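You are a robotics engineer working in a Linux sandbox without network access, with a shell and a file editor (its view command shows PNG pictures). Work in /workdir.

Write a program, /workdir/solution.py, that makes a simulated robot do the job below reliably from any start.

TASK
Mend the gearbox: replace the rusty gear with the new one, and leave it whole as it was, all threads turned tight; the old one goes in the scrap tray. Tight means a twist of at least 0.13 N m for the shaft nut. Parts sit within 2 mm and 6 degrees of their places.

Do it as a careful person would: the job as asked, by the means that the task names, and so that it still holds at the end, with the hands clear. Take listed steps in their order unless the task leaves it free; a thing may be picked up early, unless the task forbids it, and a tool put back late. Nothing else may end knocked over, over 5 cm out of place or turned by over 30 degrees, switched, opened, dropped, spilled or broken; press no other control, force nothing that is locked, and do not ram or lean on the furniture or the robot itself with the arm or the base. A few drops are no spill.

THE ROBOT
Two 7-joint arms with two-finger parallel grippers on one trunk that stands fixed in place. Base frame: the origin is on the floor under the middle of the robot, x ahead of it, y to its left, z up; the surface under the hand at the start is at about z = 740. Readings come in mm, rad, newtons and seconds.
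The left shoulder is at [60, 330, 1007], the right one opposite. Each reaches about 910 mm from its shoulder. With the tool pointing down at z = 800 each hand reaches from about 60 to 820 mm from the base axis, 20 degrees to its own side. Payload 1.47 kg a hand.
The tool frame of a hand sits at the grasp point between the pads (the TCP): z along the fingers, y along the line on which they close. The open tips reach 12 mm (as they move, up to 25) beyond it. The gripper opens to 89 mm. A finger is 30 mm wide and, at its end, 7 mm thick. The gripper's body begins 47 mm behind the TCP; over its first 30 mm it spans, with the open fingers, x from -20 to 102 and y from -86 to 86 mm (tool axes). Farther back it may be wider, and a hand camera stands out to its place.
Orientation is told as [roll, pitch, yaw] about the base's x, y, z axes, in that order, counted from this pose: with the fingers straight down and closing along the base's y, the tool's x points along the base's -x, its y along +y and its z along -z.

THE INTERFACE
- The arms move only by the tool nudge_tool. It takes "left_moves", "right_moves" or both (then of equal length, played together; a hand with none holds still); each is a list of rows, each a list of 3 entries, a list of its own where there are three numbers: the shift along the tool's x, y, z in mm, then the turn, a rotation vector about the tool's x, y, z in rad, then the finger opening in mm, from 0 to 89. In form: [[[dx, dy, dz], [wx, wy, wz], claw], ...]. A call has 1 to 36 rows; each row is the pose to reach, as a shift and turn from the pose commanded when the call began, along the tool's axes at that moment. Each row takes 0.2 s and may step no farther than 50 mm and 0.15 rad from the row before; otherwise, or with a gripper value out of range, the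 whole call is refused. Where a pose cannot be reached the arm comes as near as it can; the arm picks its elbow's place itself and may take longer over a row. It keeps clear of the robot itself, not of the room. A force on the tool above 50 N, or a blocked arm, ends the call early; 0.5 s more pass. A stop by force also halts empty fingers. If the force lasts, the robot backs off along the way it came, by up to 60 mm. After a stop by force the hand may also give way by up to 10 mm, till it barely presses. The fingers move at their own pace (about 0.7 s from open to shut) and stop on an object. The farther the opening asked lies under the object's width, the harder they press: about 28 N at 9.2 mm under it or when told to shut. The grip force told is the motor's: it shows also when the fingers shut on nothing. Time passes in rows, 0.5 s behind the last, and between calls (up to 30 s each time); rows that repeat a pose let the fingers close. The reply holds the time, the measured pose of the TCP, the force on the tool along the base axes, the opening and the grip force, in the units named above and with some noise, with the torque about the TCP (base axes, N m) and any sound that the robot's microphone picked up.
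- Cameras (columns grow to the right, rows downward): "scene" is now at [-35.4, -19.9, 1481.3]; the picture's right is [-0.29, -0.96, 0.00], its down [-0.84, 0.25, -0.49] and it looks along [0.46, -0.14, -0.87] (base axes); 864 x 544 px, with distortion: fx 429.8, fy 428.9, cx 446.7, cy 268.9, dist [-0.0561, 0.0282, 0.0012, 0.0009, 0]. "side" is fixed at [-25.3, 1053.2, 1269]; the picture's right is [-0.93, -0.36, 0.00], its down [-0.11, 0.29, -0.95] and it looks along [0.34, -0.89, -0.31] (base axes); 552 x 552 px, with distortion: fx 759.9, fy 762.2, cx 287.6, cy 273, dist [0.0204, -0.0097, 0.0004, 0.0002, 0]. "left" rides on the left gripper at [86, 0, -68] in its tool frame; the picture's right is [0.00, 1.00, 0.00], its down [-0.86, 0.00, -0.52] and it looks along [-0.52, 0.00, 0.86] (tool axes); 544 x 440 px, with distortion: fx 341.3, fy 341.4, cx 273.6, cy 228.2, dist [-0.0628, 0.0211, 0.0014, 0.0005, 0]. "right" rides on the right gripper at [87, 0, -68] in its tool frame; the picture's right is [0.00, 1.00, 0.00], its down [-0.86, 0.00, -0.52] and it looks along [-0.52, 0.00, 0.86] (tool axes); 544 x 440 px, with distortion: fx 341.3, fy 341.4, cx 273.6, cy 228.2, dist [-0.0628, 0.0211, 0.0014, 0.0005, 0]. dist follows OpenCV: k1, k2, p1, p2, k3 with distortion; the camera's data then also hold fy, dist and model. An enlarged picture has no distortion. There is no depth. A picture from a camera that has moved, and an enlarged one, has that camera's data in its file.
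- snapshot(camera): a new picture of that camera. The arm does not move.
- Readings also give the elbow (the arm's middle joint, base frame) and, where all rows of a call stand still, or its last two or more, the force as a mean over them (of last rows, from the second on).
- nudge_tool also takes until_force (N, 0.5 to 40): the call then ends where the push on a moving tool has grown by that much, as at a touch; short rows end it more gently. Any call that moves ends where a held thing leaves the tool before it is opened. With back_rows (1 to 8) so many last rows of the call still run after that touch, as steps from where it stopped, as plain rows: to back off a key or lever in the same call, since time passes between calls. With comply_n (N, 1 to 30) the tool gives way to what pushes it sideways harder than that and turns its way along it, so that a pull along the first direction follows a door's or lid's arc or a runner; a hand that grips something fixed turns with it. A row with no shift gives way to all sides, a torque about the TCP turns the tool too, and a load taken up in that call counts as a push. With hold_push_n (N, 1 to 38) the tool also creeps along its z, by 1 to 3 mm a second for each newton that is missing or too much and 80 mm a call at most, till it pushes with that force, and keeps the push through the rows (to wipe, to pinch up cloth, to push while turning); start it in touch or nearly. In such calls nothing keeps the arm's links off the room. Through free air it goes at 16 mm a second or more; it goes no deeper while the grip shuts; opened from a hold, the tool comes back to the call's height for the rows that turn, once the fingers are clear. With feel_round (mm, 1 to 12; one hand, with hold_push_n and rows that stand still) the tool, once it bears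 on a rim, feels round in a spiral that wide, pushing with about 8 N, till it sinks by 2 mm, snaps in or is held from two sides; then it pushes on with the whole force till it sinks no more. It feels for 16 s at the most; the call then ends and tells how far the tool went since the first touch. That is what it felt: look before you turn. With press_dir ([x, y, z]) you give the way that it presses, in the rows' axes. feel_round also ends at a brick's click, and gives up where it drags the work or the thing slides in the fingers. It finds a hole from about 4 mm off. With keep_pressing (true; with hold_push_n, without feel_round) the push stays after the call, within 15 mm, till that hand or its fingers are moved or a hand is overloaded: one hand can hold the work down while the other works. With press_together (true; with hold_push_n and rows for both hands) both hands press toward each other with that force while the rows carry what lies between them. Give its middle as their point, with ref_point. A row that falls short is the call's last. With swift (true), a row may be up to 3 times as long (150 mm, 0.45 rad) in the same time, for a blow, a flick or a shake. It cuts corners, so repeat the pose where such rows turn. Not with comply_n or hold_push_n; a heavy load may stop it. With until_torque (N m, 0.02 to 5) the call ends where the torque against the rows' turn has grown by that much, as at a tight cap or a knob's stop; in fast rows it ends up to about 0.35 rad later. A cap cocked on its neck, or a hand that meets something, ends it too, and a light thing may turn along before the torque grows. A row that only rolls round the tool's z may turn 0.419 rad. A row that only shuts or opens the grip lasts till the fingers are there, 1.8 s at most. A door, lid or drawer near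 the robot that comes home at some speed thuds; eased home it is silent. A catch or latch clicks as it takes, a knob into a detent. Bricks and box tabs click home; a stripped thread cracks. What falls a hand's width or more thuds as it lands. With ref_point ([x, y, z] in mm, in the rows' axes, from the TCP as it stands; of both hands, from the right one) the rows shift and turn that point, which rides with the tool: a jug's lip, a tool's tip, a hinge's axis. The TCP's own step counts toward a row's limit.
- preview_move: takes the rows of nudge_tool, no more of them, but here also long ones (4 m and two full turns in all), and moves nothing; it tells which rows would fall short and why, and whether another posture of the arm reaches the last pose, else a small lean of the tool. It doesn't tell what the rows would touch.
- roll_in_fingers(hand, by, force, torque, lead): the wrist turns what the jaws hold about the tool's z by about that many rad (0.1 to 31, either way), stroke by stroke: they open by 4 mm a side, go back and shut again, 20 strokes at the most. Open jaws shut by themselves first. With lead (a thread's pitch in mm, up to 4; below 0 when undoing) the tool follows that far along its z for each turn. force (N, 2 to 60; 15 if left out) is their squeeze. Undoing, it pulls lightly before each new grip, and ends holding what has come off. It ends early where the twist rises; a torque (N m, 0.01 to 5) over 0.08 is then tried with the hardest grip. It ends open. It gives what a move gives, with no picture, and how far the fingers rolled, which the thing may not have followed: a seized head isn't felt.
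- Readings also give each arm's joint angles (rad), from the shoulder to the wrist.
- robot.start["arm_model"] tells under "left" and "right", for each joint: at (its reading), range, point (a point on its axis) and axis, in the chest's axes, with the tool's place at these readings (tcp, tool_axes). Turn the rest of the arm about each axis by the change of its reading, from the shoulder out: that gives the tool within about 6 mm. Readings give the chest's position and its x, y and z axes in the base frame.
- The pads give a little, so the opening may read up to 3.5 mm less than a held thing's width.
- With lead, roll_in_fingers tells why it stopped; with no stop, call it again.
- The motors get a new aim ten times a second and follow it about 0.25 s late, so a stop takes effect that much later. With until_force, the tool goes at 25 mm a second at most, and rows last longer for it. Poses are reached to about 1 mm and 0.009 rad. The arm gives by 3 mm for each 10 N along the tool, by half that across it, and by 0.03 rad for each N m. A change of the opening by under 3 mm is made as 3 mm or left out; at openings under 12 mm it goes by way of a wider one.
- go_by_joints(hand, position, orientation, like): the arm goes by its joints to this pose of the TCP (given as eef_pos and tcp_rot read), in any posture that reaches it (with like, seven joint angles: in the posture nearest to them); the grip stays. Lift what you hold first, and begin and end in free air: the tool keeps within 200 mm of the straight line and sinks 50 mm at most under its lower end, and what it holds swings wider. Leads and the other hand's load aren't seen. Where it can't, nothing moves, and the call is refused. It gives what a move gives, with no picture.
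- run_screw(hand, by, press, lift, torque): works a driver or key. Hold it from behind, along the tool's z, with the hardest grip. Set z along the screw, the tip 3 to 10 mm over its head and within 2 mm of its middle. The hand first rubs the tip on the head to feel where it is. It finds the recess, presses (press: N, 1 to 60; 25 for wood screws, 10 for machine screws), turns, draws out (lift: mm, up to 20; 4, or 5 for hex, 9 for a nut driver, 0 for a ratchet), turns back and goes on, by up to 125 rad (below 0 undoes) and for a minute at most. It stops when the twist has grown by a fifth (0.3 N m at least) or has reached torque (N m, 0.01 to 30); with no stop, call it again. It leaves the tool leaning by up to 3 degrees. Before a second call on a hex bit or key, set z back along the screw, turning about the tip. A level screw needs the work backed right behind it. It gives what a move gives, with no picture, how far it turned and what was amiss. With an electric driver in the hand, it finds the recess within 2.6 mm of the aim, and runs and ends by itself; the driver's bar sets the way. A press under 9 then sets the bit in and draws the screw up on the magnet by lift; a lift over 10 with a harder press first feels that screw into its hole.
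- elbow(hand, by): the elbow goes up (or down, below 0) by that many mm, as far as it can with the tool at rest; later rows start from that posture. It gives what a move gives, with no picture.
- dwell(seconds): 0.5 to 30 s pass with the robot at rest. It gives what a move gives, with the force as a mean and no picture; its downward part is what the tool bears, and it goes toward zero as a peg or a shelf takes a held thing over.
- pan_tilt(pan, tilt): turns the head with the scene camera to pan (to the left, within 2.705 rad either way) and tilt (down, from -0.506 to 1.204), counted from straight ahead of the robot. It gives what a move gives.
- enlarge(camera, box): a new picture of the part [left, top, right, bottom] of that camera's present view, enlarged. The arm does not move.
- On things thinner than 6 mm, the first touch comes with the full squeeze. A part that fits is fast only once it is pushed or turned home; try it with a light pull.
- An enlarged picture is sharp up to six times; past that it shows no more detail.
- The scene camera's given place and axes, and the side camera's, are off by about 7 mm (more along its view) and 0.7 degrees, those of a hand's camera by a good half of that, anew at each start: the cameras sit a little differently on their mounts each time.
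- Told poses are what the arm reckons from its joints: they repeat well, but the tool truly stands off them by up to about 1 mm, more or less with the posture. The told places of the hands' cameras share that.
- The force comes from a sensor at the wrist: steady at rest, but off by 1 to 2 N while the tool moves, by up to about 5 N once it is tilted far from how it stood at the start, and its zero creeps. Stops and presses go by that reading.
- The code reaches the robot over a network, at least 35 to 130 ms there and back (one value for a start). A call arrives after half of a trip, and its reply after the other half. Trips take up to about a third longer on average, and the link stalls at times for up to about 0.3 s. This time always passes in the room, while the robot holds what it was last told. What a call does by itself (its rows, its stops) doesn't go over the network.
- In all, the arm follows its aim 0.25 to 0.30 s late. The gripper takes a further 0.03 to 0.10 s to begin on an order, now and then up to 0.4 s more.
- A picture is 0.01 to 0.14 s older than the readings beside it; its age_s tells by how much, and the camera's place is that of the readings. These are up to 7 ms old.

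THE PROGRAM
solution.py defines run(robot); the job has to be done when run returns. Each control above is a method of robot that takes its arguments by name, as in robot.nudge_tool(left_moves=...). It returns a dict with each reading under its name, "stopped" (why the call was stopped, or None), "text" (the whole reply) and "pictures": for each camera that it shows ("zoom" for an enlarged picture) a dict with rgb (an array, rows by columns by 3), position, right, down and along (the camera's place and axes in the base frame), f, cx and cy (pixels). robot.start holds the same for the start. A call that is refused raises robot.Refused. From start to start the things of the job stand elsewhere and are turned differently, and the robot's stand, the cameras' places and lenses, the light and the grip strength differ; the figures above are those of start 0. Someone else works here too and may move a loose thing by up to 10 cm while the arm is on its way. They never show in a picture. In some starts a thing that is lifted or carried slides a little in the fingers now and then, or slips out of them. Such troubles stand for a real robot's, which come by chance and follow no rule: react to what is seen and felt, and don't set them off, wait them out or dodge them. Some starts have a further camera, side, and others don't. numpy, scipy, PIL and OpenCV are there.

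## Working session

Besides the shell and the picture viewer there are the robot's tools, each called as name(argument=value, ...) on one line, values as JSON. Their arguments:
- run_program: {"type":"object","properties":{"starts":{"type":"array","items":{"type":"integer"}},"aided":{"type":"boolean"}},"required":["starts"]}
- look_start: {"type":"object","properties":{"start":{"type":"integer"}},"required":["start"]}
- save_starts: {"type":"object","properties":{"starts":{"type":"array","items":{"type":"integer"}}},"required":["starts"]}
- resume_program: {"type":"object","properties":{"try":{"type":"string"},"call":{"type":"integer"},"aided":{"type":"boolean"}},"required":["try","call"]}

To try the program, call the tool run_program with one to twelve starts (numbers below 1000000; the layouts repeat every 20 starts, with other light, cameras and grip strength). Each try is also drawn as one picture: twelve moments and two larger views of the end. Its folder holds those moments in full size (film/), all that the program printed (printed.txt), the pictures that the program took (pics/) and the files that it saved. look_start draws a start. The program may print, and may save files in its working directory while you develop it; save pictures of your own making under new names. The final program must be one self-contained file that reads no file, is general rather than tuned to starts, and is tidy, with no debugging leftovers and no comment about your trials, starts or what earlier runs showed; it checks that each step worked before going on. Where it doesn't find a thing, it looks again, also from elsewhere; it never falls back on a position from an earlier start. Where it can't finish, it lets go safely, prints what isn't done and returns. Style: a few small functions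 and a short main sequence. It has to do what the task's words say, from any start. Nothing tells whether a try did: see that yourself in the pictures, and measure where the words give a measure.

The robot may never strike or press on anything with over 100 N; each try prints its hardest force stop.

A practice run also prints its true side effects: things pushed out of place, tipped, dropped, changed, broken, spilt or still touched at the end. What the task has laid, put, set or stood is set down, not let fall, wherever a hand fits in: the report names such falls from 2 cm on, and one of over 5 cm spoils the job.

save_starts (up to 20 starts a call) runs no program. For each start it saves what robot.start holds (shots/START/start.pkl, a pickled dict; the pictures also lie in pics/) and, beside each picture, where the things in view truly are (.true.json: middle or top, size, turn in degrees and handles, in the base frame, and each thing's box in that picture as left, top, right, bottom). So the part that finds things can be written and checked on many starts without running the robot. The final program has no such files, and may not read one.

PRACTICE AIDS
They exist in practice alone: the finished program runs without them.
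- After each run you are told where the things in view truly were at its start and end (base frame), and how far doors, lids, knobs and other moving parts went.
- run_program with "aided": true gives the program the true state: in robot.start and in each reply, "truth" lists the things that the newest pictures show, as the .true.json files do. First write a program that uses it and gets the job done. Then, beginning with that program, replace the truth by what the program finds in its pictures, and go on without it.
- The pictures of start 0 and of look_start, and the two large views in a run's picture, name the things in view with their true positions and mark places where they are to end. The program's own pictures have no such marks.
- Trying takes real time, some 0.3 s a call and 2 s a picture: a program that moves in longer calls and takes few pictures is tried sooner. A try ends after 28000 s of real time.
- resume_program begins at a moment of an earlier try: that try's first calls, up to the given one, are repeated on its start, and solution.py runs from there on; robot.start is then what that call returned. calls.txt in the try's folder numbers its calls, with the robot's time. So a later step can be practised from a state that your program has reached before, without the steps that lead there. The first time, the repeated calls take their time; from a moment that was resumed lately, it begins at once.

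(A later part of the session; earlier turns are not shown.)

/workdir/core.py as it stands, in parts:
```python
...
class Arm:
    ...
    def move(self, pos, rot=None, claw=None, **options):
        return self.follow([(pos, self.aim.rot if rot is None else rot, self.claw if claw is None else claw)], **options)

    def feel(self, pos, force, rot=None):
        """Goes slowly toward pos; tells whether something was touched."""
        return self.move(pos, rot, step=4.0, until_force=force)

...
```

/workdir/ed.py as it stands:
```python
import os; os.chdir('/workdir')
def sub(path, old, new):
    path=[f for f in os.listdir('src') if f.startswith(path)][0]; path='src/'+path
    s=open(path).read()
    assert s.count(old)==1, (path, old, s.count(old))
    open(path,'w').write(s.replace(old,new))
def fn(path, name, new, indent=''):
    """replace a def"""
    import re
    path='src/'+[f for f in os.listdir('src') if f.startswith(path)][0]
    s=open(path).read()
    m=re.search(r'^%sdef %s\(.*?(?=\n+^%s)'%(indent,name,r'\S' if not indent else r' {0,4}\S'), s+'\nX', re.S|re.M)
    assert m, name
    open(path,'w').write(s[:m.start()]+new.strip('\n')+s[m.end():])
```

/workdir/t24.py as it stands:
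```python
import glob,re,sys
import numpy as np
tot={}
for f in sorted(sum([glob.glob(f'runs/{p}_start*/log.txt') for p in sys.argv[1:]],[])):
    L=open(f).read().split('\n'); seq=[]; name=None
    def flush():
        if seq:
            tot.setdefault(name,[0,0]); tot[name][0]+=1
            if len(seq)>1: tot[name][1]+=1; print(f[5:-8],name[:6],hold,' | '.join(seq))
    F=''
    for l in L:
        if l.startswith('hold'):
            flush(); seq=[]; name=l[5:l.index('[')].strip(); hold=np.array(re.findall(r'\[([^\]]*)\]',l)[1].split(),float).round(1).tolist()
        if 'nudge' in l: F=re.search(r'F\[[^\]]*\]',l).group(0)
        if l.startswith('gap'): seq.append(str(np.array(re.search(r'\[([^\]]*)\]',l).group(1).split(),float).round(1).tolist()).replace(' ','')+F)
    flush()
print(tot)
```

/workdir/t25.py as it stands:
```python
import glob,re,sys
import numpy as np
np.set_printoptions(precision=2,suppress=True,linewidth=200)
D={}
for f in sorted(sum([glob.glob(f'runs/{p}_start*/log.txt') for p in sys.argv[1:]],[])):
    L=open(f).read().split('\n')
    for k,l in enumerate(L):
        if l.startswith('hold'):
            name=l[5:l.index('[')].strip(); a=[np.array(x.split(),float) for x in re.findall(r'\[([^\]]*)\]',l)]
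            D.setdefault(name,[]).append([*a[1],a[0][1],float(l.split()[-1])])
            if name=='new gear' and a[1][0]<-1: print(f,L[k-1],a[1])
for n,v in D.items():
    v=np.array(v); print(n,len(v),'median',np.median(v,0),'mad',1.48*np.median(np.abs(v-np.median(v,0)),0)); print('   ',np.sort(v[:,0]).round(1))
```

```bash
cd /workdir && for r in 35 115 113; do echo == $r; grep INJECT runs/025_start$r/log.txt; grep -m1 -B9 "did not get round" runs/025_start$r/log.txt | grep -v "dwell\|enlarge" | cut -c1-330; done; echo == 33;  grep -B3 -A3 "50 N\|above 50" runs/025_start33/log.txt | cut -c1-300; grep -B3 INJECT runs/025_start33/log.txt | cut -c1-260; python3 t24.py 025; python3 t25.py 025 | grep median
```

```text
== 35
INJECT shaft nut 196.03552822377267 [ 237.5 -244.9  769.7] [ 236.52  -244.731  781.956]
INJECT red-ringed gear 181.91791521264125 [ 240.3 -357.5  768.3] [ 239.875 -357.185  781.956]
STEP fit the blue-ringed gear
  #133 nudge r 6  t242.4 p[274.5,-194.6,864.3] r[0.004,-0.002,-1.564] F[-0.1,0.2,0.6] T[-0.04,-0.01,0.0] o62.3 j7 -1.381 
look blue-ringed gear [ 274.669 -145.08   746.527] -89.7 0.0 1.0 [-0.09 -0.12]
plan 0.3 back 0.3 yaw -90 tilt 0 dip 0 [  0.     -0.    -17.915]
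  #136 nudge r 4  t245.9 p[274.5,-145.2,780.2] r[0.002,0.001,-1.564] F[0.2,-0.1,0.8] T[0.01,0.02,0.0] o59.1 j7 -1.216 
      TRUE blue-ringed gear [218.0, -168.0, 746.0] -90.0 0
  #137 nudge r 4 {'until_force': 6.0} t247.4 p[275.8,-144.7,772.3] r[0.0,0.001,-1.564] F[0.1,0.3,2.3] T[-0.06,-0.03,0.01] o59.1 j7 -1.19 stopped in row 4 (right hand): the force on the tool changed by as much as was asked; the 
MISHAP the fingers did not get round the blue-ringed gear
== 115
INJECT shaft nut 163.87670121704383 [ 222.1 -353.5  770.3] [ 222.037 -354.489  781.94 ]
INJECT red-ringed gear 191.47040630277564 [ 232.2 -246.7  764.8] [ 232.409 -246.717  781.94 ]
  #241 snapshot right
guess shaft nut 51 [(array([ 216., -354.,  748.]), 1, 0.75)]
  #242 nudge r 5  t408.3 p[236.1,-385.6,835.0] r[-0.002,-0.002,-1.571] F[0.2,0.3,0.3] T[-0.04,0.04,0.02] o32.5 j7 -2.128 
look shaft nut [ 217.734 -353.555  747.889] 64.2 0.0 0.88 [0.09 0.5 ]
plan 2.5 back 0.0 yaw -116 tilt 15 dip 15 [ -8.      0.    -20.998]
  #245 nudge r 6  t411.2 p[235.1,-381.0,835.4] r[-0.009,-0.028,-1.623] F[0.0,0.0,-0.1] T[-0.01,0.0,0.02] o32.5 j7 -2.037  right hand out of reach, approached as far as the arm can: row 2 (row 2: the arm would meet the robot's body; short by 11.0 mm and 0.14 rad)
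  #246 nudge r 19 {'until_force': 6.0} t412.1 p[235.1,-381.2,834.6] r[-0.012,-0.037,-1.623] F[0.1,0.0,0.1] T[-0.02,0.01,0.02] o32.5 j7 -2.03  right hand out of reach, approached as far as the arm can: row 1 (row 1: the arm would meet the robot's body; short by 3.0 mm and 0.0 rad)
MISHAP the fingers did not get round the shaft nut
== 113
INJECT shaft nut 171.89060793449673 [231.  305.7 782.6] [229.96  304.313 782.744]
INJECT blue-ringed gear 177.868014946689 [219.7 407.2 780.2] [220.161 407.366 782.744]
guess shaft nut 51 [(array([207., 324., 751.]), 92, 0.81)]
  #228 nudge l 2  t370.8 p[242.4,357.6,835.7] r[-0.003,0.0,1.566] F[-0.1,-0.1,0.0] T[0.0,-0.01,0.02] o33.2 j7 -1.876 
look shaft nut [207.472 324.    751.759] -96.5 91.5 0.82 [0.07 0.54]
plan 14.3 back 1.0 yaw -17 tilt 25 dip 90 [  0.     -0.    -21.986]
  #231 nudge l 35  t379.9 p[211.4,339.8,834.4] r[-0.429,-0.023,-0.281] F[-0.2,0.2,-0.3] T[-0.07,-0.02,0.03] o30.4 j7 1.745  left hand out of reach, approached as far as the arm can: row 35 (row 35: the arm would meet the robot's body; short by 47.0 mm and 0.0 rad)
  #232 nudge l 16 {'until_force': 6.0} t384.4 p[210.0,334.4,783.2] r[-0.429,-0.025,-0.283] F[-1.1,0.7,1.1] T[-0.04,-0.1,0.07] o30.4 j7 2.155 stopped in row 15 (left hand): the force on the tool changed by as much as was asked; the 
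MISHAP the fingers did not get round the shaft nut
== 33
spot red-ringed gear [267.397  49.038 740.712]
  #182 nudge l 13  t299.7 p[269.1,58.2,800.4] r[-0.005,0.527,1.562] F[-0.3,0.4,-1.7] T[-0.01,-0.04,0.02] o57.3 j7 -1.215 
      TRUE red-ringed gear [268.0, 49.0, 785.0] 38.0 0
  #183 nudge l 16 {'until_force': 3.0} t302.2 p[269.4,58.2,767.3] r[-0.005,0.525,1.56] F[-0.5,0.2,-1.7] T[0.02,-0.07,0.03] o57.3 j7 -1.295 stopped in row 10 (left hand): the force on the tool passed its limit at 50 N (the reading stops so far: 1, the hardest at 50 N
      TRUE red-ringed gear [269.0, 49.0, 752.0] 38.0 0
  #184 nudge l 2  t303.4 p[269.0,70.8,788.5] r[-0.007,0.524,1.559] F[-0.6,-0.5,-0.3] T[0.05,-0.06,0.03] o68.6 j7 -1.257  stops so far: 1, the hardest at 50 N
      TRUE red-ringed gear [269.0, 49.0, 746.0] 39.0 0
  #185 nudge l 6  t305.2 p[268.4,99.5,838.4] r[0.0,0.004,1.57] F[-0.7,0.3,0.0] T[-0.03,-0.09,-0.01] o72.2 j7 -0.625  stops so far: 1, the hardest at 50 N
  #186 dwell 
  #187 enlarge left
look red-ringed gear [269.528  48.88  746.79 ] 61.7 0.0 0.99 [-0.07 -0.09]
  #188 nudge l 21  t311.4 p[269.4,49.0,778.3] r[-0.002,0.0,-2.066] F[-0.5,0.1,-0.4] T[-0.02,-0.08,-0.01] o68.6 j7 2.005  stops so far: 1, the hardest at 50 N
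  #189 nudge l 4 {'until_force': 6.0} t312.9 p[269.4,49.1,762.6] r[0.0,0.0,-2.068] F[-0.5,0.4,0.3] T[-0.06,-0.09,0.0] o68.6 j7 2.019  stops so far: 1, the hardest at 50 N
  #190 nudge l 1  t314.0 p[269.5,49.0,762.7] r[0.002,-0.002,-2.068] F[-0.5,0.1,0.3] T[-0.04,-0.12,-0.01] o57.7 j7 2.021  stops so far: 1, the hardest at 50 N
  #191 nudge l 21  t318.9 p[415.4,-32.0,895.3] r[0.0,-0.001,1.569] F[-0.2,0.0,-2.1] T[-0.01,-0.03,-0.01] o57.7 j7 -0.778  stops so far: 1, the hardest at 50 N
      TRUE red-ringed gear [415.0, -31.0, 879.0] -113.0 0
  #192 dwell 
  #193 enlarge left
hold red-ringed gear [-0.392  0.03  -9.222] [-0.465 -0.034  0.188] [-0.1 -0.8  0.1] 0.88
  #194 nudge l 4  t321.6 p[415.1,-31.3,858.7] r[0.0,-0.002,1.562] F[-0.6,0.2,-1.8] T[-0.03,-0.1,0.0] o57.7 j7 -0.785  stops so far: 1, the hardest at 50 N
      TRUE red-ringed gear [415.0, -30.0, 842.0] -113.0 0
  #195 nudge l 10 {'until_force': 5.0} t324.5 p[415.2,-31.8,841.9] r[0.0,-0.002,1.562] F[-0.1,-0.6,-1.9] T[0.05,-0.06,-0.01] o57.7 j7 -0.784 stopped in row 10 (left hand): the force on the tool changed by as much as was asked; the  stops so far: 1, the hardest at 50 N
      TRUE red-ringed gear [415.0, -31.0, 826.0] -113.0 0
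gap [-0.114 -0.23  -0.034]
  #196 nudge l 2  t325.7 p[414.5,-31.6,866.6] r[0.0,-0.002,1.562] F[-0.2,0.0,0.0] T[0.01,-0.05,-0.01] o69.8 j7 -0.782  stops so far: 1, the hardest at 50 N
  #197 nudge l 4  t327.1 p[415.3,43.9,912.0] r[0.002,0.005,1.562] F[-0.1,-0.4,-0.4] T[0.06,-0.04,-0.02] o73.3 j7 -0.908  stops so far: 1, the hardest at 50 N
  #198 dwell 
  #199 enlarge left
look red-ringed gear [415.218 -31.355 825.591] -90.1 0.0 0.81 [-0.09 -0.09]
seated red-ringed gear [-0.606 -0.096 -0.621] 0.0 0.2
STEP fit the bridge plate
  #200 nudge l 5  t330.1 p[279.5,-32.8,867.8] r[0.0,0.002,1.564] F[-0.4,-0.5,-0.7] T[0.08,-0.08,0.0] o40.2 j7 -0.557  stops so far: 1, the hardest at 50 N
  #201 dwell 
  #202 enlarge left
look bridge plate [280.515 -82.325 744.376] -90.2 0.0 1.0 [-0.1 -0. ]
plan 0.6 back 0.6 yaw 90 tilt 0 dip 0 [  0.     0.   -22.19]
  #203 nudge l 4  t333.4 p[280.8,-82.1,778.6] r[0.0,0.002,1.564] F[-0.3,-0.1,-0.2] T[0.02,-0.04,-0.01] o37.1 j7 -0.429  stops so far: 1, the hardest at 50 N
  #204 nudge l 3 {'until_force': 6.0} t334.6 p[280.6,-81.7,766.6] r[0.0,0.002,1.564] F[-0.7,0.1,0.1] T[-0.02,-0.12,-0.01] o37.1 j7 -0.422  stops so far: 1, the hardest at 50 N
  #205 nudge l 1  t335.6 p[280.7,-82.6,767.0] r[0.0,0.004,1.564] F[-0.5,0.3,0.4] T[-0.04,-0.11,0.0] o26.1 j7 -0.421  stops so far: 1, the hardest at 50 N
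  #206 nudge l 8  t337.7 p[415.2,-10.8,895.3] r[0.0,0.002,1.564] F[-0.9,-0.6,-0.3] T[0.09,-0.13,-0.01] o26.1 j7 -0.801  stops so far: 1, the hardest at 50 N
      TRUE bridge plate [415.0, -10.0, 873.0] -91.0 0
  #207 dwell 
  #208 enlarge left
hold bridge plate [ -1.396   0.073 -16.913] [-1.742 -0.114  1.21 ] [ 0.  -0.4 -0.4] 0.94
  #209 nudge l 2  t340.2 p[415.0,-9.2,884.2] r[0.0,0.002,1.572] F[-0.7,-0.2,-0.9] T[0.04,-0.11,-0.01] o26.1 j7 -0.792  stops so far: 1, the hardest at 50 N
      TRUE bridge plate [415.0, -9.0, 862.0] -90.0 0
  #210 nudge l 13 {'until_force': 5.0} t343.4 p[415.5,-10.1,858.7] r[-0.002,0.004,1.572] F[-0.7,0.3,2.6] T[0.01,-0.02,-0.02] o26.1 j7 -0.805  stops so far: 1, the hardest at 50 N
      TRUE bridge plate [415.0, -10.0, 836.0] -90.0 0
gap [ 0.103 -0.534  0.075]
  #211 nudge l 2  t344.6 p[414.7,-9.9,881.8] r[-0.002,-0.005,1.573] F[-0.4,-0.2,-0.1] T[0.03,-0.07,0.0] o37.8 j7 -0.796  stops so far: 1, the hardest at 50 N
  #212 nudge l 3  t345.8 p[414.5,39.1,921.7] r[-0.002,-0.003,1.573] F[-0.7,0.0,-0.2] T[0.01,-0.11,0.0] o41.0 j7 -0.878  stops so far: 1, the hardest at 50 N
  #213 dwell 
  #214 enlarge left
look bridge plate [415.64  -10.751 837.107] -90.1 0.0 0.84 [-0.08 -0.06]
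seated bridge plate [-0.212  0.242 -0.105] 0.0 0.2
STEP tighten the nut
  #215 nudge l 4  t349.0 p[303.7,14.4,887.7] r[-0.003,-0.003,1.568] F[-0.1,-0.1,-0.2] T[0.02,-0.02,0.0] o33.1 j7 -0.672  stops so far: 1, the hardest at 50 N
  #216 dwell 
  #217 enlarge left
look shaft nut [303.946  -9.659 748.28 ] 89.8 0.0 0.83 [0.08 0.49]
  #218 nudge l 4  t352.5 p[303.7,-9.5,786.0] r[0.0,0.004,1.567] F[-0.6,0.1,-0.3] T[-0.02,-0.1,-0.01] o30.0 j7 -0.595  stops so far: 1, the hardest at 50 N
  #219 nudge l 5 {'until_force': 6.0} t354.1 p[304.1,-9.5,769.0] r[0.0,0.004,1.567] F[-0.8,-0.1,0.5] T[0.02,-0.13,0.0] o30.0 j7 -0.583  stops so far: 1, the hardest at 50 N
  #220 nudge l 1  t355.1 p[304.1,-9.6,769.2] r[0.0,0.005,1.567] F[-0.8,-0.1,0.3] T[0.0,-0.11,0.0] o19.1 j7 -0.583  stops so far: 1, the hardest at 50 N
  #221 nudge l 27  t361.1 p[415.1,-32.1,895.8] r[-0.002,-0.003,-1.318] F[-0.1,0.2,-0.2] T[-0.03,-0.02,-0.01] o19.1 j7 2.606  stops so far: 1, the hardest at 50 N
      TRUE shaft nut [415.0, -31.0, 874.0] 134.0 1
  #222 dwell 
  #223 enlarge left
hold shaft nut [ -1.214   0.017 -13.543] [-1.222 -0.137 -0.123] [-0.3 -1.2 -0.4] 0.75
  #224 nudge l 2  t363.4 p[415.4,-33.6,886.2] r[0.005,0.026,-1.311] F[-0.4,0.2,-0.8] T[-0.03,-0.07,-0.01] o19.1 j7 2.637  stops so far: 1, the hardest at 50 N
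      TRUE shaft nut [415.0, -31.0, 864.0] 135.0 1
  #225 nudge l 7 {'until_force': 5.0} t365.8 p[415.4,-33.3,877.9] r[0.005,0.025,-1.311] F[-0.7,-0.3,0.1] T[0.03,-0.1,-0.02] o18.7 j7 2.635 stopped in row 7 (left hand): the force on the tool changed by as much as was asked; the c stops so far: 1, the hardest at 50 N
      TRUE shaft nut [415.0, -31.0, 856.0] 135.0 0
gap [-0.31   0.167 -0.32 ]
  #226 nudge l 4  t367.8 p[415.2,-32.0,878.6] r[-0.002,0.0,-1.319] F[-1.5,1.1,1.2] T[0.0,-0.06,-0.01] o18.7 j7 2.606  stops so far: 1, the hardest at 50 N
  #227 nudge l 13 {'until_torque': 0.1} t371.4 p[415.6,-32.1,877.4] r[0.0,0.004,-0.276] F[-4.0,1.5,2.2] T[0.07,-0.09,0.01] o19.1 j7 -2.492  stops so far: 1, the hardest at 50 N
      TRUE shaft nut [415.0, -31.0, 855.0] -165.0 0
  #228 nudge l 16  t376.4 p[415.6,-32.3,877.4] r[-0.005,-0.002,-1.314] F[-0.5,-0.6,-0.1] T[0.01,-0.04,0.01] o18.7 j7 2.616  stops so far: 1, the hardest at 50 N
  #229 nudge l 13 {'until_torque': 0.1} t379.6 p[415.4,-32.1,876.4] r[0.0,0.002,-0.272] F[-1.1,1.0,2.7] T[0.04,0.05,-0.01] o18.7 j7 -2.487  stops so far: 1, the hardest at 50 N
      TRUE shaft nut [415.0, -31.0, 854.0] -105.0 0
  #230 nudge l 16  t384.2 p[415.3,-32.2,876.5] r[-0.007,-0.004,-1.316] F[-1.3,-0.7,0.3] T[0.0,-0.03,0.02] o18.7 j7 2.613  stops so far: 1, the hardest at 50 N
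  #231 nudge l 13 {'until_torque': 0.1} t387.4 p[415.5,-32.0,875.4] r[-0.002,0.004,-0.272] F[-0.9,-0.5,1.9] T[0.03,-0.04,-0.01] o18.7 j7 -2.489  stops so far: 1, the hardest at 50 N
      TRUE shaft nut [415.0, -31.0, 853.0] -45.0 0
  #232 nudge l 16  t392.4 p[415.4,-32.1,875.2] r[-0.007,-0.004,-1.323] F[-1.6,0.7,0.3] T[-0.04,-0.04,0.0] o18.7 j7 2.606  stops so far: 1, the hardest at 50 N
  #233 nudge l 13 {'until_torque': 0.1} t396.0 p[415.6,-32.3,874.0] r[0.0,0.002,-0.272] F[-1.1,-0.2,2.3] T[0.04,-0.01,-0.01] o18.7 j7 -2.485  stops so far: 1, the hardest at 50 N
      TRUE shaft nut [415.0, -31.0, 852.0] 15.0 0
  #234 nudge l 16  t400.6 p[415.5,-32.8,874.5] r[-0.005,0.0,-1.319] F[-0.8,0.4,-0.1] T[0.0,-0.05,0.03] o18.7 j7 2.613  stops so far: 1, the hardest at 50 N
  #235 nudge l 13 {'until_torque': 0.1} t403.8 p[416.0,-32.0,873.5] r[-0.001,0.004,-0.274] F[-1.6,0.3,2.5] T[0.02,-0.12,-0.02] o18.7 j7 -2.489  stops so far: 1, the hardest at 50 N
      TRUE shaft nut [415.0, -31.0, 851.0] 75.0 0
  #236 nudge l 16  t408.4 p[415.2,-31.8,873.0] r[-0.007,-0.003,-1.318] F[-2.5,0.8,0.8] T[0.01,-0.03,0.01] o18.7 j7 2.609  stops so far: 1, the hardest at 50 N
  #237 nudge l 13 {'until_torque': 0.1} t411.9 p[415.6,-32.0,872.2] r[0.0,0.004,-0.272] F[-1.1,-0.4,-0.1] T[0.01,-0.1,-0.02] o18.7 j7 -2.48  stops so far: 1, the hardest at 50 N
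      TRUE shaft nut [415.0, -31.0, 850.0] 135.0 0
  #238 nudge l 16  t416.8 p[415.7,-32.9,872.0] r[-0.008,-0.002,-1.314] F[-0.6,-1.4,-0.1] T[-0.01,-0.01,0.02] o18.7 j7 2.611  stops so far: 1, the hardest at 50 N
  #239 nudge l 21 {'until_torque': 0.1} t421.6 p[416.2,-32.2,870.9] r[0.002,0.0,-0.27] F[-0.6,-0.1,-0.3] T[0.03,-0.1,-0.01] o18.7 j7 -2.477  stops so far: 1, the hardest at 50 N
      TRUE shaft nut [415.0, -31.0, 849.0] -165.0 0
  #240 nudge l 16  t426.4 p[415.7,-32.7,870.7] r[-0.009,-0.002,-1.316] F[-0.6,-2.9,0.0] T[0.04,-0.08,0.01] o18.7 j7 2.609  stops so far: 1, the hardest at 50 N
  #241 nudge l 21 {'until_torque': 0.1} t428.1 p[414.7,-32.5,870.4] r[-0.005,-0.007,-2.485] F[-0.7,-0.8,-0.1] T[0.03,-0.02,-0.07] o18.7 j7 1.473 stopped in row 6 (left hand): the torque grew by the amount asked; the commanded pose is n stops so far: 1, the hardest at 50 N
      TRUE shaft nut [415.0, -31.0, 848.0] 128.0 0
  #242 nudge l 1  t428.9 p[414.6,-32.4,870.4] r[-0.005,-0.007,-2.532] F[-0.8,-0.6,0.1] T[0.07,-0.07,0.14] o18.7 j7 1.428  stops so far: 1, the hardest at 50 N
      TRUE shaft nut [415.0, -31.0, 848.0] 125.0 0
  #243 nudge l 1  t429.7 p[414.6,-32.4,870.4] r[-0.005,-0.005,-2.592] F[-0.8,-0.1,0.0] T[0.0,-0.08,0.14] o18.7 j7 1.37  stops so far: 1, the hardest at 50 N
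      TRUE shaft nut [415.0, -31.0, 848.0] 122.0 0
  #244 nudge l 1  t430.5 p[414.6,-32.4,870.4] r[-0.003,-0.005,-2.655] F[-1.1,-0.3,-0.2] T[0.02,-0.11,0.19] o18.7 j7 1.311  stops so far: 1, the hardest at 50 N
      TRUE shaft nut [415.0, -31.0, 848.0] 118.0 0
  #245 nudge l 1  t431.3 p[414.6,-32.3,870.4] r[-0.004,-0.005,-2.71] F[-0.7,-0.4,-0.4] T[0.06,-0.13,0.21] o19.1 j7 1.257  stops so far: 1, the hardest at 50 N
      TRUE shaft nut [415.0, -31.0, 848.0] 115.0 0
  #246 nudge l 1  t432.1 p[414.6,-32.3,870.4] r[-0.004,-0.005,-2.77] F[-0.4,-0.3,-0.2] T[0.05,-0.05,0.29] o19.1 j7 1.199  stops so far: 1, the hardest at 50 N
      TRUE shaft nut [415.0, -31.0, 848.0] 112.0 0
twists [0.01 0.14 0.14 0.19 0.21 0.29]
  #247 nudge l 2  t433.3 p[414.7,-32.3,895.3] r[-0.004,-0.005,-2.779] F[-0.9,-0.4,-0.2] T[0.06,-0.13,0.0] o31.2 j7 1.185  stops so far: 1, the hardest at 50 N
  #248 nudge l 14  t436.7 p[416.0,-6.4,936.7] r[-0.003,0.002,1.567] F[-0.6,0.4,-0.4] T[-0.05,-0.09,0.0] o31.2 j7 -0.791  stops so far: 1, the hardest at 50 N
  #249 dwell 
  #250 enlarge left
look shaft nut [415.729 -31.727 849.464] 21.9 0.0 0.88 [0.09 0.49]
  #251 nudge l 2  t439.5 p[415.3,-31.9,892.8] r[-0.002,0.0,1.569] F[-0.6,0.1,-0.6] T[-0.01,-0.11,-0.01] o0.0 j7 -0.719  stops so far: 1, the hardest at 50 N
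  #252 nudge l 7 {'until_force': 3.0} t441.1 p[415.1,-31.8,881.0] r[-0.002,0.0,1.571] F[-0.5,0.3,-0.1] T[-0.02,-0.08,0.0] o0.0 j7 -0.712 stopped in row 5 (left hand): the force on the tool changed by as much as was asked; the c stops so far: 1, the hardest at 50 N
  #253 nudge l 1  t441.9 p[415.0,-32.0,900.4] r[-0.004,0.002,1.571] F[-0.5,-0.2,-0.2] T[0.04,-0.08,-0.01] o0.0 j7 -0.721  stops so far: 1, the hardest at 50 N
felt 856.7413601349979 [415.729 -31.727 856.964]
STEP take the hands away
  #254 nudge l 2  t442.9 p[415.1,-31.5,959.2] r[-0.004,0.002,1.571] F[-0.2,-0.1,-0.7] T[0.03,-0.02,0.0] o0.0 j7 -0.74  stops so far: 1, the hardest at 50 N
  #255 go_by l 0  t445.4 p[299.6,479.9,1120.1] r[-0.004,0.002,1.569] F[-0.4,-0.5,0.4] T[0.07,-0.08,-0.01] o0.0 j7 -2.122  stops so far: 1, the hardest at 50 N
      TRUE red-ringed gear [218.0, 308.0, 767.0] -22.0 15
  #76 nudge l 8 {'until_force': 3.0} t147.9 p[222.5,305.9,780.1] r[-0.003,-0.261,2.747] F[-0.2,0.5,-2.3] T[-0.05,-0.03,0.01] o58.1 j7 -0.178 stopped in row 3 (left hand): the force on the tool changed by as much as was asked; the c
      TRUE red-ringed gear [218.0, 308.0, 765.0] -22.0 10
INJECT red-ringed gear 164.40035645167933 [222.5 305.9 780.1] [222.554 305.432 782.712]
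--
      TRUE blue-ringed gear [226.0, 412.0, 766.0] 12.0 15
  #97 nudge l 8 {'until_force': 3.0} t179.1 p[231.7,413.4,778.6] r[0.0,-0.264,-2.939] F[-0.4,0.0,-1.0] T[0.01,-0.07,0.01] o48.0 j7 -0.08 stopped in row 3 (left hand): the force on the tool changed by as much as was asked; the c
      TRUE blue-ringed gear [227.0, 412.0, 762.0] 11.0 15
INJECT blue-ringed gear 190.09464490053583 [231.7 413.4 778.6] [231.17  412.685 782.712]
025_start113 red-ri [0.7, -0.3, -0.5] [-0.1,-0.2,9.7]F[-0.5,0.3,-2.4] | [-0.3,0.0,-1.1]F[-0.5,0.7,1.5]
025_start133 new ge [0.2, -1.0, -0.0] [0.4,-0.2,48.8]F[-0.4,0.4,-0.9] | [0.4,-0.0,-0.4]F[-1.2,0.7,2.6]
025_start135 new ge [-0.8, -0.4, 0.8] [0.0,0.2,49.4]F[-0.5,-0.2,-1.0] | [0.1,0.4,0.2]F[-0.6,0.1,0.3]
025_start135 yellow [-0.2, 0.5, 0.1] [-0.4,-0.2,23.4]F[-0.5,0.1,-1.3] | [0.2,-0.0,-0.0]F[-0.7,0.2,0.5]
025_start35 yellow [0.2, 0.2, -0.0] [0.2,-0.7,23.8]F[0.0,0.1,-1.1] | [0.1,-0.3,-0.0]F[-0.4,-0.4,0.4]
{'new gear': [6, 2], 'blue-ringed gear': [6, 0], 'yellow-ringed gear': [6, 2], 'red-ringed gear': [6, 1], 'bridge plate': [6, 0], 'shaft nut': [5, 0]}
new gear 6 median [-0.66  0.18  0.13 -0.01  0.76] mad [0.99 0.59 0.48 0.01 0.01]
blue-ringed gear 6 median [-0.26 -0.12 -0.04 -0.06  0.85] mad [0.2  0.15 0.28 0.11 0.01]
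yellow-ringed gear 6 median [-0.17  0.18  0.14  0.02  0.83] mad [0.42 0.42 0.33 0.23 0.01]
red-ringed gear 6 median [-0.35 -0.14  0.08 -0.02  0.86] mad [0.33 0.28 0.25 0.18 0.02]
bridge plate 6 median [-0.64  0.03  1.1   0.04  0.94] mad [0.2  0.22 0.11 0.07 0.01]
shaft nut 5 median [-0.15 -0.43 -0.28  0.07  0.75] mad [0.44 0.29 0.03 0.08 0.1 ]
```

```bash
cd /workdir && python3 - <<'E'
from ed import *
fn('e','feel','''    def feel(self, pos, force):
        """Goes slowly toward pos; tells whether something was touched."""
        return self.move(pos, step=2.5, until_force=force)
''',indent='    ')
E
grep -n "feel(" src/*.py | cut -c1-140; ./mk
```

```text
src/e_arm.py:102:    def feel(self, pos, force):
src/f_job.py:111:    if not arm.feel(place + UP * (tip_reach(0) - 14), 3.0):
src/g_handle.py:206:    arm.feel(hand.pos, 6.0)
src/g_handle.py:310:    if not arm.feel(hand.pos - doubt * UP, 3.0) or np.linalg.norm(arm.aim.pos - hand.pos) > doubt:
```

run_program(starts=[155,100,101,102,103,104,105,106,108,109,110,111], aided=true)

```text
start 155: the program ran to its end; ended at 469 s after 261 calls; force stops 0; side effects: none; picture: runs/026_start155/film.png
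truly, at the start (base frame, mm): new gear middle [360.0, 127.0, 766.0], turned -89.0 degrees; blue-ringed gear middle [415.0, -231.0, 799.0], turned -90.0 degrees; yellow-ringed gear middle [415.0, -231.0, 812.0], turned -90.0 degrees; red-ringed gear middle [415.0, -231.0, 825.0], turned -90.0 degrees; bridge plate middle [415.0, -210.0, 836.0], turned -90.0 degrees; shaft nut middle [415.0, -231.0, 848.0], turned -90.0 degrees; rusty gear middle [415.0, -231.0, 786.0], turned -90.0 degrees; scrap tray top [349.0, -509.0, 744.0], turned -76.0 degrees; spare gear board middle [320.0, 47.0, 752.0], turned -89.0 degrees; gearbox case middle [415.0, -210.0, 796.0], turned -90.0 degrees; scrap tray middle [349.0, -509.0, 757.0], turned -76.0 degrees; yellow wiping cloth middle [544.0, 91.0, 756.0], its own corners [[504.0, 128.0, 741.0], [590.0, 98.0, 741.0], [486.0, 36.0, 766.0], [437.0, 130.0, 742.0]], 32% lying open; gearbox leaflet middle [709.0, -181.0, 873.0], turned -90.0 degrees; cloth tote middle [650.0, -585.0, 786.0], turned -90.0 degrees
truly, at the end (base frame, mm): new gear middle [415.0, -231.0, 786.0], turned -90.0 degrees; blue-ringed gear middle [415.0, -231.0, 799.0], turned -90.0 degrees; yellow-ringed gear middle [415.0, -231.0, 812.0], turned -90.0 degrees; red-ringed gear middle [415.0, -231.0, 825.0], turned -90.0 degrees; bridge plate middle [416.0, -210.0, 836.0], turned -90.0 degrees; shaft nut middle [415.0, -231.0, 848.0], turned 113.0 degrees; rusty gear middle [349.0, -508.0, 750.0], turned 96.0 degrees; scrap tray top [349.0, -509.0, 744.0], turned -76.0 degrees; scrap tray middle [349.0, -509.0, 757.0], turned -76.0 degrees
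Setback: the bridge plate has left the fingers
Setback: the rusty gear has left the fingers

start 100: the program ran to its end; ended at 445 s after 261 calls; force stops 0; side effects: none; picture: runs/026_start100/film.png
truly, at the start (base frame, mm): new gear middle [369.0, 278.0, 766.0], turned -90.0 degrees; blue-ringed gear middle [415.0, -131.0, 799.0], turned -90.0 degrees; yellow-ringed gear middle [415.0, -131.0, 812.0], turned -90.0 degrees; red-ringed gear middle [415.0, -131.0, 825.0], turned -90.0 degrees; bridge plate middle [415.0, -110.0, 836.0], turned -90.0 degrees; shaft nut middle [415.0, -131.0, 848.0], turned -90.0 degrees; rusty gear middle [415.0, -131.0, 786.0], turned -90.0 degrees; scrap tray top [299.0, -418.0, 744.0], turned -89.0 degrees; gearbox case middle [415.0, -110.0, 796.0], turned -90.0 degrees; scrap tray middle [299.0, -418.0, 757.0], turned -89.0 degrees; spare gear board middle [329.0, 198.0, 752.0], turned -90.0 degrees; gearbox leaflet middle [712.0, -89.0, 873.0], turned -95.0 degrees
truly, at the end (base frame, mm): new gear middle [415.0, -131.0, 786.0], turned -90.0 degrees; blue-ringed gear middle [415.0, -131.0, 799.0], turned -90.0 degrees; yellow-ringed gear middle [415.0, -131.0, 812.0], turned -90.0 degrees; red-ringed gear middle [415.0, -131.0, 825.0], turned -86.0 degrees; bridge plate middle [415.0, -110.0, 836.0], turned -91.0 degrees; shaft nut middle [415.0, -131.0, 848.0], turned 126.0 degrees; rusty gear middle [301.0, -417.0, 750.0], turned -134.0 degrees; scrap tray top [299.0, -418.0, 744.0], turned -89.0 degrees; scrap tray middle [299.0, -418.0, 757.0], turned -89.0 degrees; white wiping cloth middle [528.0, 421.0, 763.0], its own corners [[542.0, 331.0, 741.0], [554.0, 415.0, 741.0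], [535.0, 505.0, 741.0], [524.0, 348.0, 749.0]], 18% lying open
Setback: the bridge plate has left the fingers

start 101: the program ran to its end; ended at 515 s after 307 calls; force stops 0; side effects: none; picture: runs/026_start101/film.png
truly, at the start (base frame, mm): new gear middle [560.0, 341.0, 766.0], turned -94.0 degrees; blue-ringed gear middle [615.0, -31.0, 799.0], turned -90.0 degrees; yellow-ringed gear middle [615.0, -31.0, 812.0], turned -90.0 degrees; red-ringed gear middle [615.0, -31.0, 825.0], turned -90.0 degrees; bridge plate middle [615.0, -10.0, 836.0], turned -90.0 degrees; shaft nut middle [615.0, -31.0, 848.0], turned -90.0 degrees; rusty gear middle [615.0, -31.0, 786.0], turned -90.0 degrees; scrap tray top [540.0, -293.0, 744.0], turned -67.0 degrees; scrap tray middle [540.0, -293.0, 757.0], turned -67.0 degrees; spare gear board middle [514.0, 264.0, 752.0], turned -94.0 degrees
truly, at the end (base frame, mm): new gear middle [615.0, -31.0, 786.0], turned -90.0 degrees; blue-ringed gear middle [615.0, -31.0, 799.0], turned -90.0 degrees; yellow-ringed gear middle [615.0, -31.0, 812.0], turned -90.0 degrees; red-ringed gear middle [615.0, -31.0, 825.0], turned -91.0 degrees; bridge plate middle [615.0, -10.0, 836.0], turned -91.0 degrees; shaft nut middle [615.0, -31.0, 848.0], turned 68.0 degrees; rusty gear middle [541.0, -293.0, 750.0], turned -112.0 degrees; scrap tray top [540.0, -293.0, 744.0], turned -67.0 degrees
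Setback: the shaft nut has left the fingers

start 102: the program ran to its end; ended at 456 s after 270 calls; force stops 0; side effects: none; picture: runs/026_start102/film.png
truly, at the start (base frame, mm): new gear middle [524.0, 339.0, 766.0], turned -93.0 degrees; blue-ringed gear middle [565.0, -81.0, 799.0], turned -90.0 degrees; yellow-ringed gear middle [565.0, -81.0, 812.0], turned -90.0 degrees; red-ringed gear middle [565.0, -81.0, 825.0], turned -90.0 degrees; bridge plate middle [565.0, -60.0, 836.0], turned -90.0 degrees; shaft nut middle [565.0, -81.0, 848.0], turned -90.0 degrees; rusty gear middle [565.0, -81.0, 786.0], turned -90.0 degrees; scrap tray top [480.0, -338.0, 744.0], turned -106.0 degrees; scrap tray middle [480.0, -338.0, 757.0], turned -106.0 degrees; gearbox case middle [565.0, -60.0, 796.0], turned -90.0 degrees; spare gear board middle [480.0, 261.0, 752.0], turned -93.0 degrees
truly, at the end (base frame, mm): new gear middle [565.0, -81.0, 786.0], turned -91.0 degrees; blue-ringed gear middle [565.0, -81.0, 799.0], turned -90.0 degrees; yellow-ringed gear middle [565.0, -81.0, 812.0], turned -90.0 degrees; red-ringed gear middle [565.0, -81.0, 825.0], turned -90.0 degrees; bridge plate middle [565.0, -60.0, 836.0], turned -90.0 degrees; shaft nut middle [565.0, -81.0, 848.0], turned 123.0 degrees; rusty gear middle [479.0, -337.0, 750.0], turned -151.0 degrees; scrap tray top [480.0, -338.0, 744.0], turned -106.0 degrees; scrap tray middle [480.0, -338.0, 757.0], turned -106.0 degrees

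start 103: the program ran to its end; ended at 478 s after 283 calls; force stops 0; side effects: none; picture: runs/026_start103/film.png
truly, at the start (base frame, mm): new gear middle [524.0, 304.0, 766.0], turned -93.0 degrees; blue-ringed gear middle [565.0, -81.0, 799.0], turned -90.0 degrees; yellow-ringed gear middle [565.0, -81.0, 812.0], turned -90.0 degrees; red-ringed gear middle [565.0, -81.0, 825.0], turned -90.0 degrees; bridge plate middle [565.0, -60.0, 836.0], turned -90.0 degrees; shaft nut middle [565.0, -81.0, 848.0], turned -90.0 degrees; rusty gear middle [565.0, -81.0, 786.0], turned -90.0 degrees; scrap tray top [491.0, -305.0, 744.0], turned -64.0 degrees; spare gear board middle [479.0, 227.0, 752.0], turned -93.0 degrees; scrap tray middle [491.0, -305.0, 757.0], turned -64.0 degrees; gearbox case middle [565.0, -60.0, 796.0], turned -90.0 degrees
truly, at the end (base frame, mm): new gear middle [565.0, -81.0, 786.0], turned -90.0 degrees; blue-ringed gear middle [565.0, -81.0, 799.0], turned -90.0 degrees; yellow-ringed gear middle [565.0, -81.0, 812.0], turned -91.0 degrees; red-ringed gear middle [565.0, -81.0, 825.0], turned -91.0 degrees; bridge plate middle [565.0, -60.0, 836.0], turned -91.0 degrees; shaft nut middle [565.0, -81.0, 848.0], turned 124.0 degrees; rusty gear middle [491.0, -304.0, 750.0], turned -109.0 degrees; scrap tray top [491.0, -305.0, 744.0], turned -64.0 degrees
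Setback: the fingers did not get round the blue-ringed gear

start 104: the program ran to its end; ended at 547 s after 318 calls; force stops 0; side effects: none; picture: runs/026_start104/film.png
truly, at the start (base frame, mm): new gear middle [430.0, 295.0, 767.0], turned -90.0 degrees; blue-ringed gear middle [465.0, -81.0, 799.0], turned -90.0 degrees; yellow-ringed gear middle [465.0, -81.0, 812.0], turned -90.0 degrees; red-ringed gear middle [465.0, -81.0, 825.0], turned -90.0 degrees; bridge plate middle [465.0, -60.0, 836.0], turned -90.0 degrees; shaft nut middle [465.0, -81.0, 848.0], turned -90.0 degrees; rusty gear middle [465.0, -81.0, 786.0], turned -90.0 degrees; scrap tray top [377.0, -369.0, 744.0], turned -93.0 degrees; gearbox case middle [465.0, -60.0, 796.0], turned -90.0 degrees; spare gear board middle [390.0, 215.0, 753.0], turned -90.0 degrees; scrap tray middle [377.0, -369.0, 757.0], turned -93.0 degrees; yellow wiping cloth middle [594.0, 241.0, 756.0], its own corners [[554.0, 280.0, 741.0], [639.0, 248.0, 741.0], [536.0, 184.0, 767.0], [487.0, 280.0, 740.0]], 32% lying open; gearbox leaflet middle [749.0, -32.0, 873.0], turned -89.0 degrees
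truly, at the end (base frame, mm): new gear middle [465.0, -81.0, 786.0], turned -90.0 degrees; blue-ringed gear middle [465.0, -81.0, 799.0], turned -90.0 degrees; yellow-ringed gear middle [465.0, -81.0, 812.0], turned -103.0 degrees; red-ringed gear middle [465.0, -81.0, 825.0], turned -90.0 degrees; bridge plate middle [466.0, -60.0, 836.0], turned -90.0 degrees; shaft nut middle [465.0, -81.0, 848.0], turned -112.0 degrees; rusty gear middle [377.0, -370.0, 750.0], turned -138.0 degrees; scrap tray top [377.0, -369.0, 744.0], turned -93.0 degrees; scrap tray middle [377.0, -369.0, 757.0], turned -93.0 degrees
Setback: the yellow-ringed gear has left the fingers
Setback: the shaft nut has left the fingers

start 105: the program ran to its end; ended at 434 s after 241 calls; force stops 0; side effects: none; picture: runs/026_start105/film.png
truly, at the start (base frame, mm): new gear middle [395.0, 451.0, 766.0], turned -90.0 degrees; blue-ringed gear middle [465.0, 69.0, 799.0], turned -90.0 degrees; yellow-ringed gear middle [465.0, 69.0, 812.0], turned -90.0 degrees; red-ringed gear middle [465.0, 69.0, 825.0], turned -90.0 degrees; bridge plate middle [465.0, 90.0, 836.0], turned -90.0 degrees; shaft nut middle [465.0, 69.0, 848.0], turned -90.0 degrees; rusty gear middle [465.0, 69.0, 786.0], turned -90.0 degrees; scrap tray top [373.0, -217.0, 744.0], turned -72.0 degrees; spare gear board middle [355.0, 372.0, 752.0], turned -90.0 degrees; scrap tray middle [373.0, -217.0, 757.0], turned -72.0 degrees; gearbox case middle [465.0, 90.0, 796.0], turned -90.0 degrees; yellow wiping cloth middle [594.0, 391.0, 756.0], its own corners [[554.0, 428.0, 741.0], [640.0, 398.0, 741.0], [536.0, 336.0, 766.0], [487.0, 430.0, 742.0]], 32% lying open
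truly, at the end (base frame, mm): new gear middle [465.0, 69.0, 786.0], turned -90.0 degrees; blue-ringed gear middle [465.0, 69.0, 799.0], turned -90.0 degrees; yellow-ringed gear middle [465.0, 69.0, 812.0], turned -91.0 degrees; red-ringed gear middle [465.0, 69.0, 825.0], turned -90.0 degrees; bridge plate middle [465.0, 89.0, 836.0], turned -91.0 degrees; shaft nut middle [465.0, 69.0, 848.0], turned 123.0 degrees; rusty gear middle [374.0, -220.0, 750.0], turned -28.0 degrees; scrap tray top [373.0, -217.0, 744.0], turned -72.0 degrees; spare gear board middle [355.0, 372.0, 752.0], turned -90.0 degrees

start 106: the program ran to its end; ended at 485 s after 275 calls; force stops 0; side effects: none; picture: runs/026_start106/film.png
truly, at the start (base frame, mm): new gear middle [420.0, 384.0, 766.0], turned -89.0 degrees; blue-ringed gear middle [465.0, 19.0, 799.0], turned -90.0 degrees; yellow-ringed gear middle [465.0, 19.0, 812.0], turned -90.0 degrees; red-ringed gear middle [465.0, 19.0, 825.0], turned -90.0 degrees; bridge plate middle [465.0, 40.0, 836.0], turned -90.0 degrees; shaft nut middle [465.0, 19.0, 848.0], turned -90.0 degrees; rusty gear middle [465.0, 19.0, 786.0], turned -90.0 degrees; scrap tray top [364.0, -239.0, 744.0], turned -111.0 degrees; gearbox case middle [465.0, 40.0, 796.0], turned -90.0 degrees; spare gear board middle [381.0, 304.0, 752.0], turned -89.0 degrees; scrap tray middle [364.0, -239.0, 757.0], turned -111.0 degrees; yellow wiping cloth middle [594.0, 341.0, 756.0], its own corners [[554.0, 378.0, 741.0], [640.0, 348.0, 741.0], [536.0, 286.0, 766.0], [487.0, 380.0, 742.0]], 32% lying open; gearbox leaflet middle [756.0, 60.0, 873.0], turned -86.0 degrees; cloth tote middle [700.0, -335.0, 786.0], turned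 -90.0 degrees
truly, at the end (base frame, mm): new gear middle [465.0, 19.0, 786.0], turned -90.0 degrees; blue-ringed gear middle [465.0, 19.0, 799.0], turned -90.0 degrees; yellow-ringed gear middle [465.0, 19.0, 812.0], turned -90.0 degrees; red-ringed gear middle [465.0, 19.0, 825.0], turned -90.0 degrees; bridge plate middle [465.0, 40.0, 836.0], turned -91.0 degrees; shaft nut middle [465.0, 19.0, 848.0], turned 118.0 degrees; rusty gear middle [365.0, -240.0, 750.0], turned -66.0 degrees; scrap tray top [364.0, -239.0, 744.0], turned -111.0 degrees; spare gear board middle [381.0, 304.0, 752.0], turned -89.0 degrees; scrap tray middle [364.0, -239.0, 757.0], turned -111.0 degrees
Setback: the bridge plate has left the fingers
Setback: the red-ringed gear has left the fingers

start 108: the program ran to its end; ended at 462 s after 254 calls; force stops 0; side effects: none; picture: runs/026_start108/film.png
truly, at the start (base frame, mm): new gear middle [367.0, 360.0, 766.0], turned -92.0 degrees; blue-ringed gear middle [415.0, -31.0, 799.0], turned -90.0 degrees; yellow-ringed gear middle [415.0, -31.0, 812.0], turned -90.0 degrees; red-ringed gear middle [415.0, -31.0, 825.0], turned -90.0 degrees; bridge plate middle [415.0, -10.0, 836.0], turned -90.0 degrees; shaft nut middle [415.0, -31.0, 848.0], turned -90.0 degrees; rusty gear middle [415.0, -31.0, 786.0], turned -90.0 degrees; scrap tray top [313.0, -257.0, 744.0], turned -126.0 degrees; spare gear board middle [324.0, 282.0, 752.0], turned -92.0 degrees; yellow wiping cloth middle [544.0, 291.0, 756.0], its own corners [[503.0, 328.0, 741.0], [589.0, 298.0, 741.0], [486.0, 236.0, 766.0], [437.0, 330.0, 742.0]], 32% lying open; gearbox case middle [415.0, -10.0, 796.0], turned -90.0 degrees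; gearbox leaflet middle [693.0, 5.0, 873.0], turned -91.0 degrees; scrap tray middle [313.0, -257.0, 757.0], turned -126.0 degrees; red wiping cloth middle [724.0, 292.0, 761.0], its own corners [[807.0, 362.0, 741.0], [706.0, 321.0, 741.0], [646.0, 265.0, 741.0], [770.0, 302.0, 744.0]], 19% lying open
truly, at the end (base frame, mm): new gear middle [415.0, -31.0, 786.0], turned -90.0 degrees; blue-ringed gear middle [415.0, -31.0, 799.0], turned -90.0 degrees; yellow-ringed gear middle [415.0, -31.0, 812.0], turned -90.0 degrees; red-ringed gear middle [415.0, -31.0, 825.0], turned -90.0 degrees; bridge plate middle [415.0, -10.0, 836.0], turned -91.0 degrees; shaft nut middle [415.0, -31.0, 848.0], turned 107.0 degrees; rusty gear middle [313.0, -258.0, 750.0], turned -81.0 degrees; scrap tray top [313.0, -257.0, 744.0], turned -126.0 degrees; spare gear board middle [323.0, 282.0, 752.0], turned -92.0 degrees; white wiping cloth middle [528.0, 521.0, 763.0], its own corners [[542.0, 431.0, 741.0], [553.0, 515.0, 741.0], [535.0, 605.0, 741.0], [524.0, 448.0, 749.0]], 18% lying open; scrap tray middle [313.0, -257.0, 757.0], turned -126.0 degrees
Setback: the fingers did not close on the shaft nut

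start 109: the program ran to its end; ended at 468 s after 271 calls; force stops 0; side effects: none; picture: runs/026_start109/film.png
truly, at the start (base frame, mm): new gear middle [403.0, 289.0, 766.0], turned -84.0 degrees; blue-ringed gear middle [465.0, -81.0, 799.0], turned -90.0 degrees; yellow-ringed gear middle [465.0, -81.0, 812.0], turned -90.0 degrees; red-ringed gear middle [465.0, -81.0, 825.0], turned -90.0 degrees; bridge plate middle [465.0, -60.0, 836.0], turned -90.0 degrees; shaft nut middle [465.0, -81.0, 848.0], turned -90.0 degrees; rusty gear middle [465.0, -81.0, 786.0], turned -90.0 degrees; scrap tray top [346.0, -311.0, 744.0], turned -94.0 degrees; spare gear board middle [372.0, 206.0, 752.0], turned -84.0 degrees; scrap tray middle [346.0, -311.0, 757.0], turned -94.0 degrees; yellow wiping cloth middle [594.0, 241.0, 756.0], its own corners [[553.0, 278.0, 741.0], [639.0, 248.0, 741.0], [536.0, 186.0, 766.0], [487.0, 280.0, 742.0]], 32% lying open; gearbox case middle [465.0, -60.0, 796.0], turned -90.0 degrees; gearbox leaflet middle [725.0, -50.0, 873.0], turned -90.0 degrees
truly, at the end (base frame, mm): new gear middle [465.0, -81.0, 786.0], turned -90.0 degrees; blue-ringed gear middle [465.0, -81.0, 799.0], turned -90.0 degrees; yellow-ringed gear middle [465.0, -81.0, 812.0], turned -90.0 degrees; red-ringed gear middle [465.0, -81.0, 825.0], turned -90.0 degrees; bridge plate middle [465.0, -60.0, 836.0], turned -91.0 degrees; shaft nut middle [465.0, -81.0, 848.0], turned 128.0 degrees; rusty gear middle [347.0, -311.0, 750.0], turned -139.0 degrees; scrap tray top [346.0, -311.0, 744.0], turned -94.0 degrees; scrap tray middle [346.0, -311.0, 757.0], turned -94.0 degrees

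start 110: the program ran to its end; ended at 445 s after 256 calls; force stops 0; side effects: none; picture: runs/026_start110/film.png
truly, at the start (base frame, mm): new gear middle [365.0, 276.0, 766.0], turned -89.0 degrees; blue-ringed gear middle [415.0, -131.0, 799.0], turned -90.0 degrees; yellow-ringed gear middle [415.0, -131.0, 812.0], turned -90.0 degrees; red-ringed gear middle [415.0, -131.0, 825.0], turned -90.0 degrees; bridge plate middle [415.0, -110.0, 836.0], turned -90.0 degrees; shaft nut middle [415.0, -131.0, 848.0], turned -90.0 degrees; rusty gear middle [415.0, -131.0, 786.0], turned -90.0 degrees; scrap tray top [311.0, -380.0, 744.0], turned -92.0 degrees; gearbox case middle [415.0, -110.0, 796.0], turned -90.0 degrees; scrap tray middle [311.0, -380.0, 757.0], turned -92.0 degrees; spare gear board middle [326.0, 195.0, 752.0], turned -89.0 degrees; yellow wiping cloth middle [544.0, 191.0, 756.0], its own corners [[503.0, 228.0, 741.0], [589.0, 198.0, 741.0], [486.0, 136.0, 766.0], [437.0, 230.0, 742.0]], 32% lying open; gearbox leaflet middle [683.0, -84.0, 873.0], turned -91.0 degrees
truly, at the end (base frame, mm): new gear middle [415.0, -131.0, 786.0], turned -90.0 degrees; blue-ringed gear middle [415.0, -131.0, 799.0], turned -90.0 degrees; yellow-ringed gear middle [415.0, -131.0, 812.0], turned -91.0 degrees; red-ringed gear middle [415.0, -131.0, 825.0], turned -91.0 degrees; bridge plate middle [415.0, -110.0, 836.0], turned -91.0 degrees; shaft nut middle [415.0, -131.0, 848.0], turned 127.0 degrees; rusty gear middle [312.0, -379.0, 750.0], turned -137.0 degrees; scrap tray top [311.0, -380.0, 744.0], turned -92.0 degrees; scrap tray middle [311.0, -380.0, 757.0], turned -92.0 degrees; white wiping cloth middle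 [528.0, 421.0, 763.0], its own corners [[542.0, 331.0, 741.0], [554.0, 415.0, 741.0], [535.0, 505.0, 741.0], [524.0, 348.0, 749.0]], 18% lying open
Setback: the new gear was not seen

start 111: the program ran to its end; ended at 415 s after 239 calls; force stops 0; side effects: none; picture: runs/026_start111/film.png
truly, at the start (base frame, mm): new gear middle [357.0, 251.0, 766.0], turned -92.0 degrees; blue-ringed gear middle [415.0, -131.0, 799.0], turned -90.0 degrees; yellow-ringed gear middle [415.0, -131.0, 812.0], turned -90.0 degrees; red-ringed gear middle [415.0, -131.0, 825.0], turned -90.0 degrees; bridge plate middle [415.0, -110.0, 836.0], turned -90.0 degrees; shaft nut middle [415.0, -131.0, 848.0], turned -90.0 degrees; rusty gear middle [415.0, -131.0, 786.0], turned -90.0 degrees; scrap tray top [334.0, -364.0, 744.0], turned -64.0 degrees; scrap tray middle [334.0, -364.0, 757.0], turned -64.0 degrees; gearbox case middle [415.0, -110.0, 796.0], turned -90.0 degrees; spare gear board middle [314.0, 173.0, 752.0], turned -92.0 degrees
truly, at the end (base frame, mm): new gear middle [415.0, -131.0, 786.0], turned -90.0 degrees; blue-ringed gear middle [415.0, -131.0, 799.0], turned -90.0 degrees; yellow-ringed gear middle [415.0, -131.0, 812.0], turned -90.0 degrees; red-ringed gear middle [415.0, -131.0, 825.0], turned -90.0 degrees; bridge plate middle [416.0, -110.0, 836.0], turned -90.0 degrees; shaft nut middle [415.0, -131.0, 848.0], turned 124.0 degrees; rusty gear middle [336.0, -363.0, 750.0], turned -109.0 degrees; scrap tray top [334.0, -364.0, 744.0], turned -64.0 degrees; scrap tray middle [334.0, -364.0, 757.0], turned -64.0 degrees; white wiping cloth middle [528.0, 421.0, 763.0], its own corners [[542.0, 331.0, 741.0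], [554.0, 415.0, 741.0], [535.0, 505.0, 741.0], [524.0, 348.0, 749.0]], 18% lying open
```

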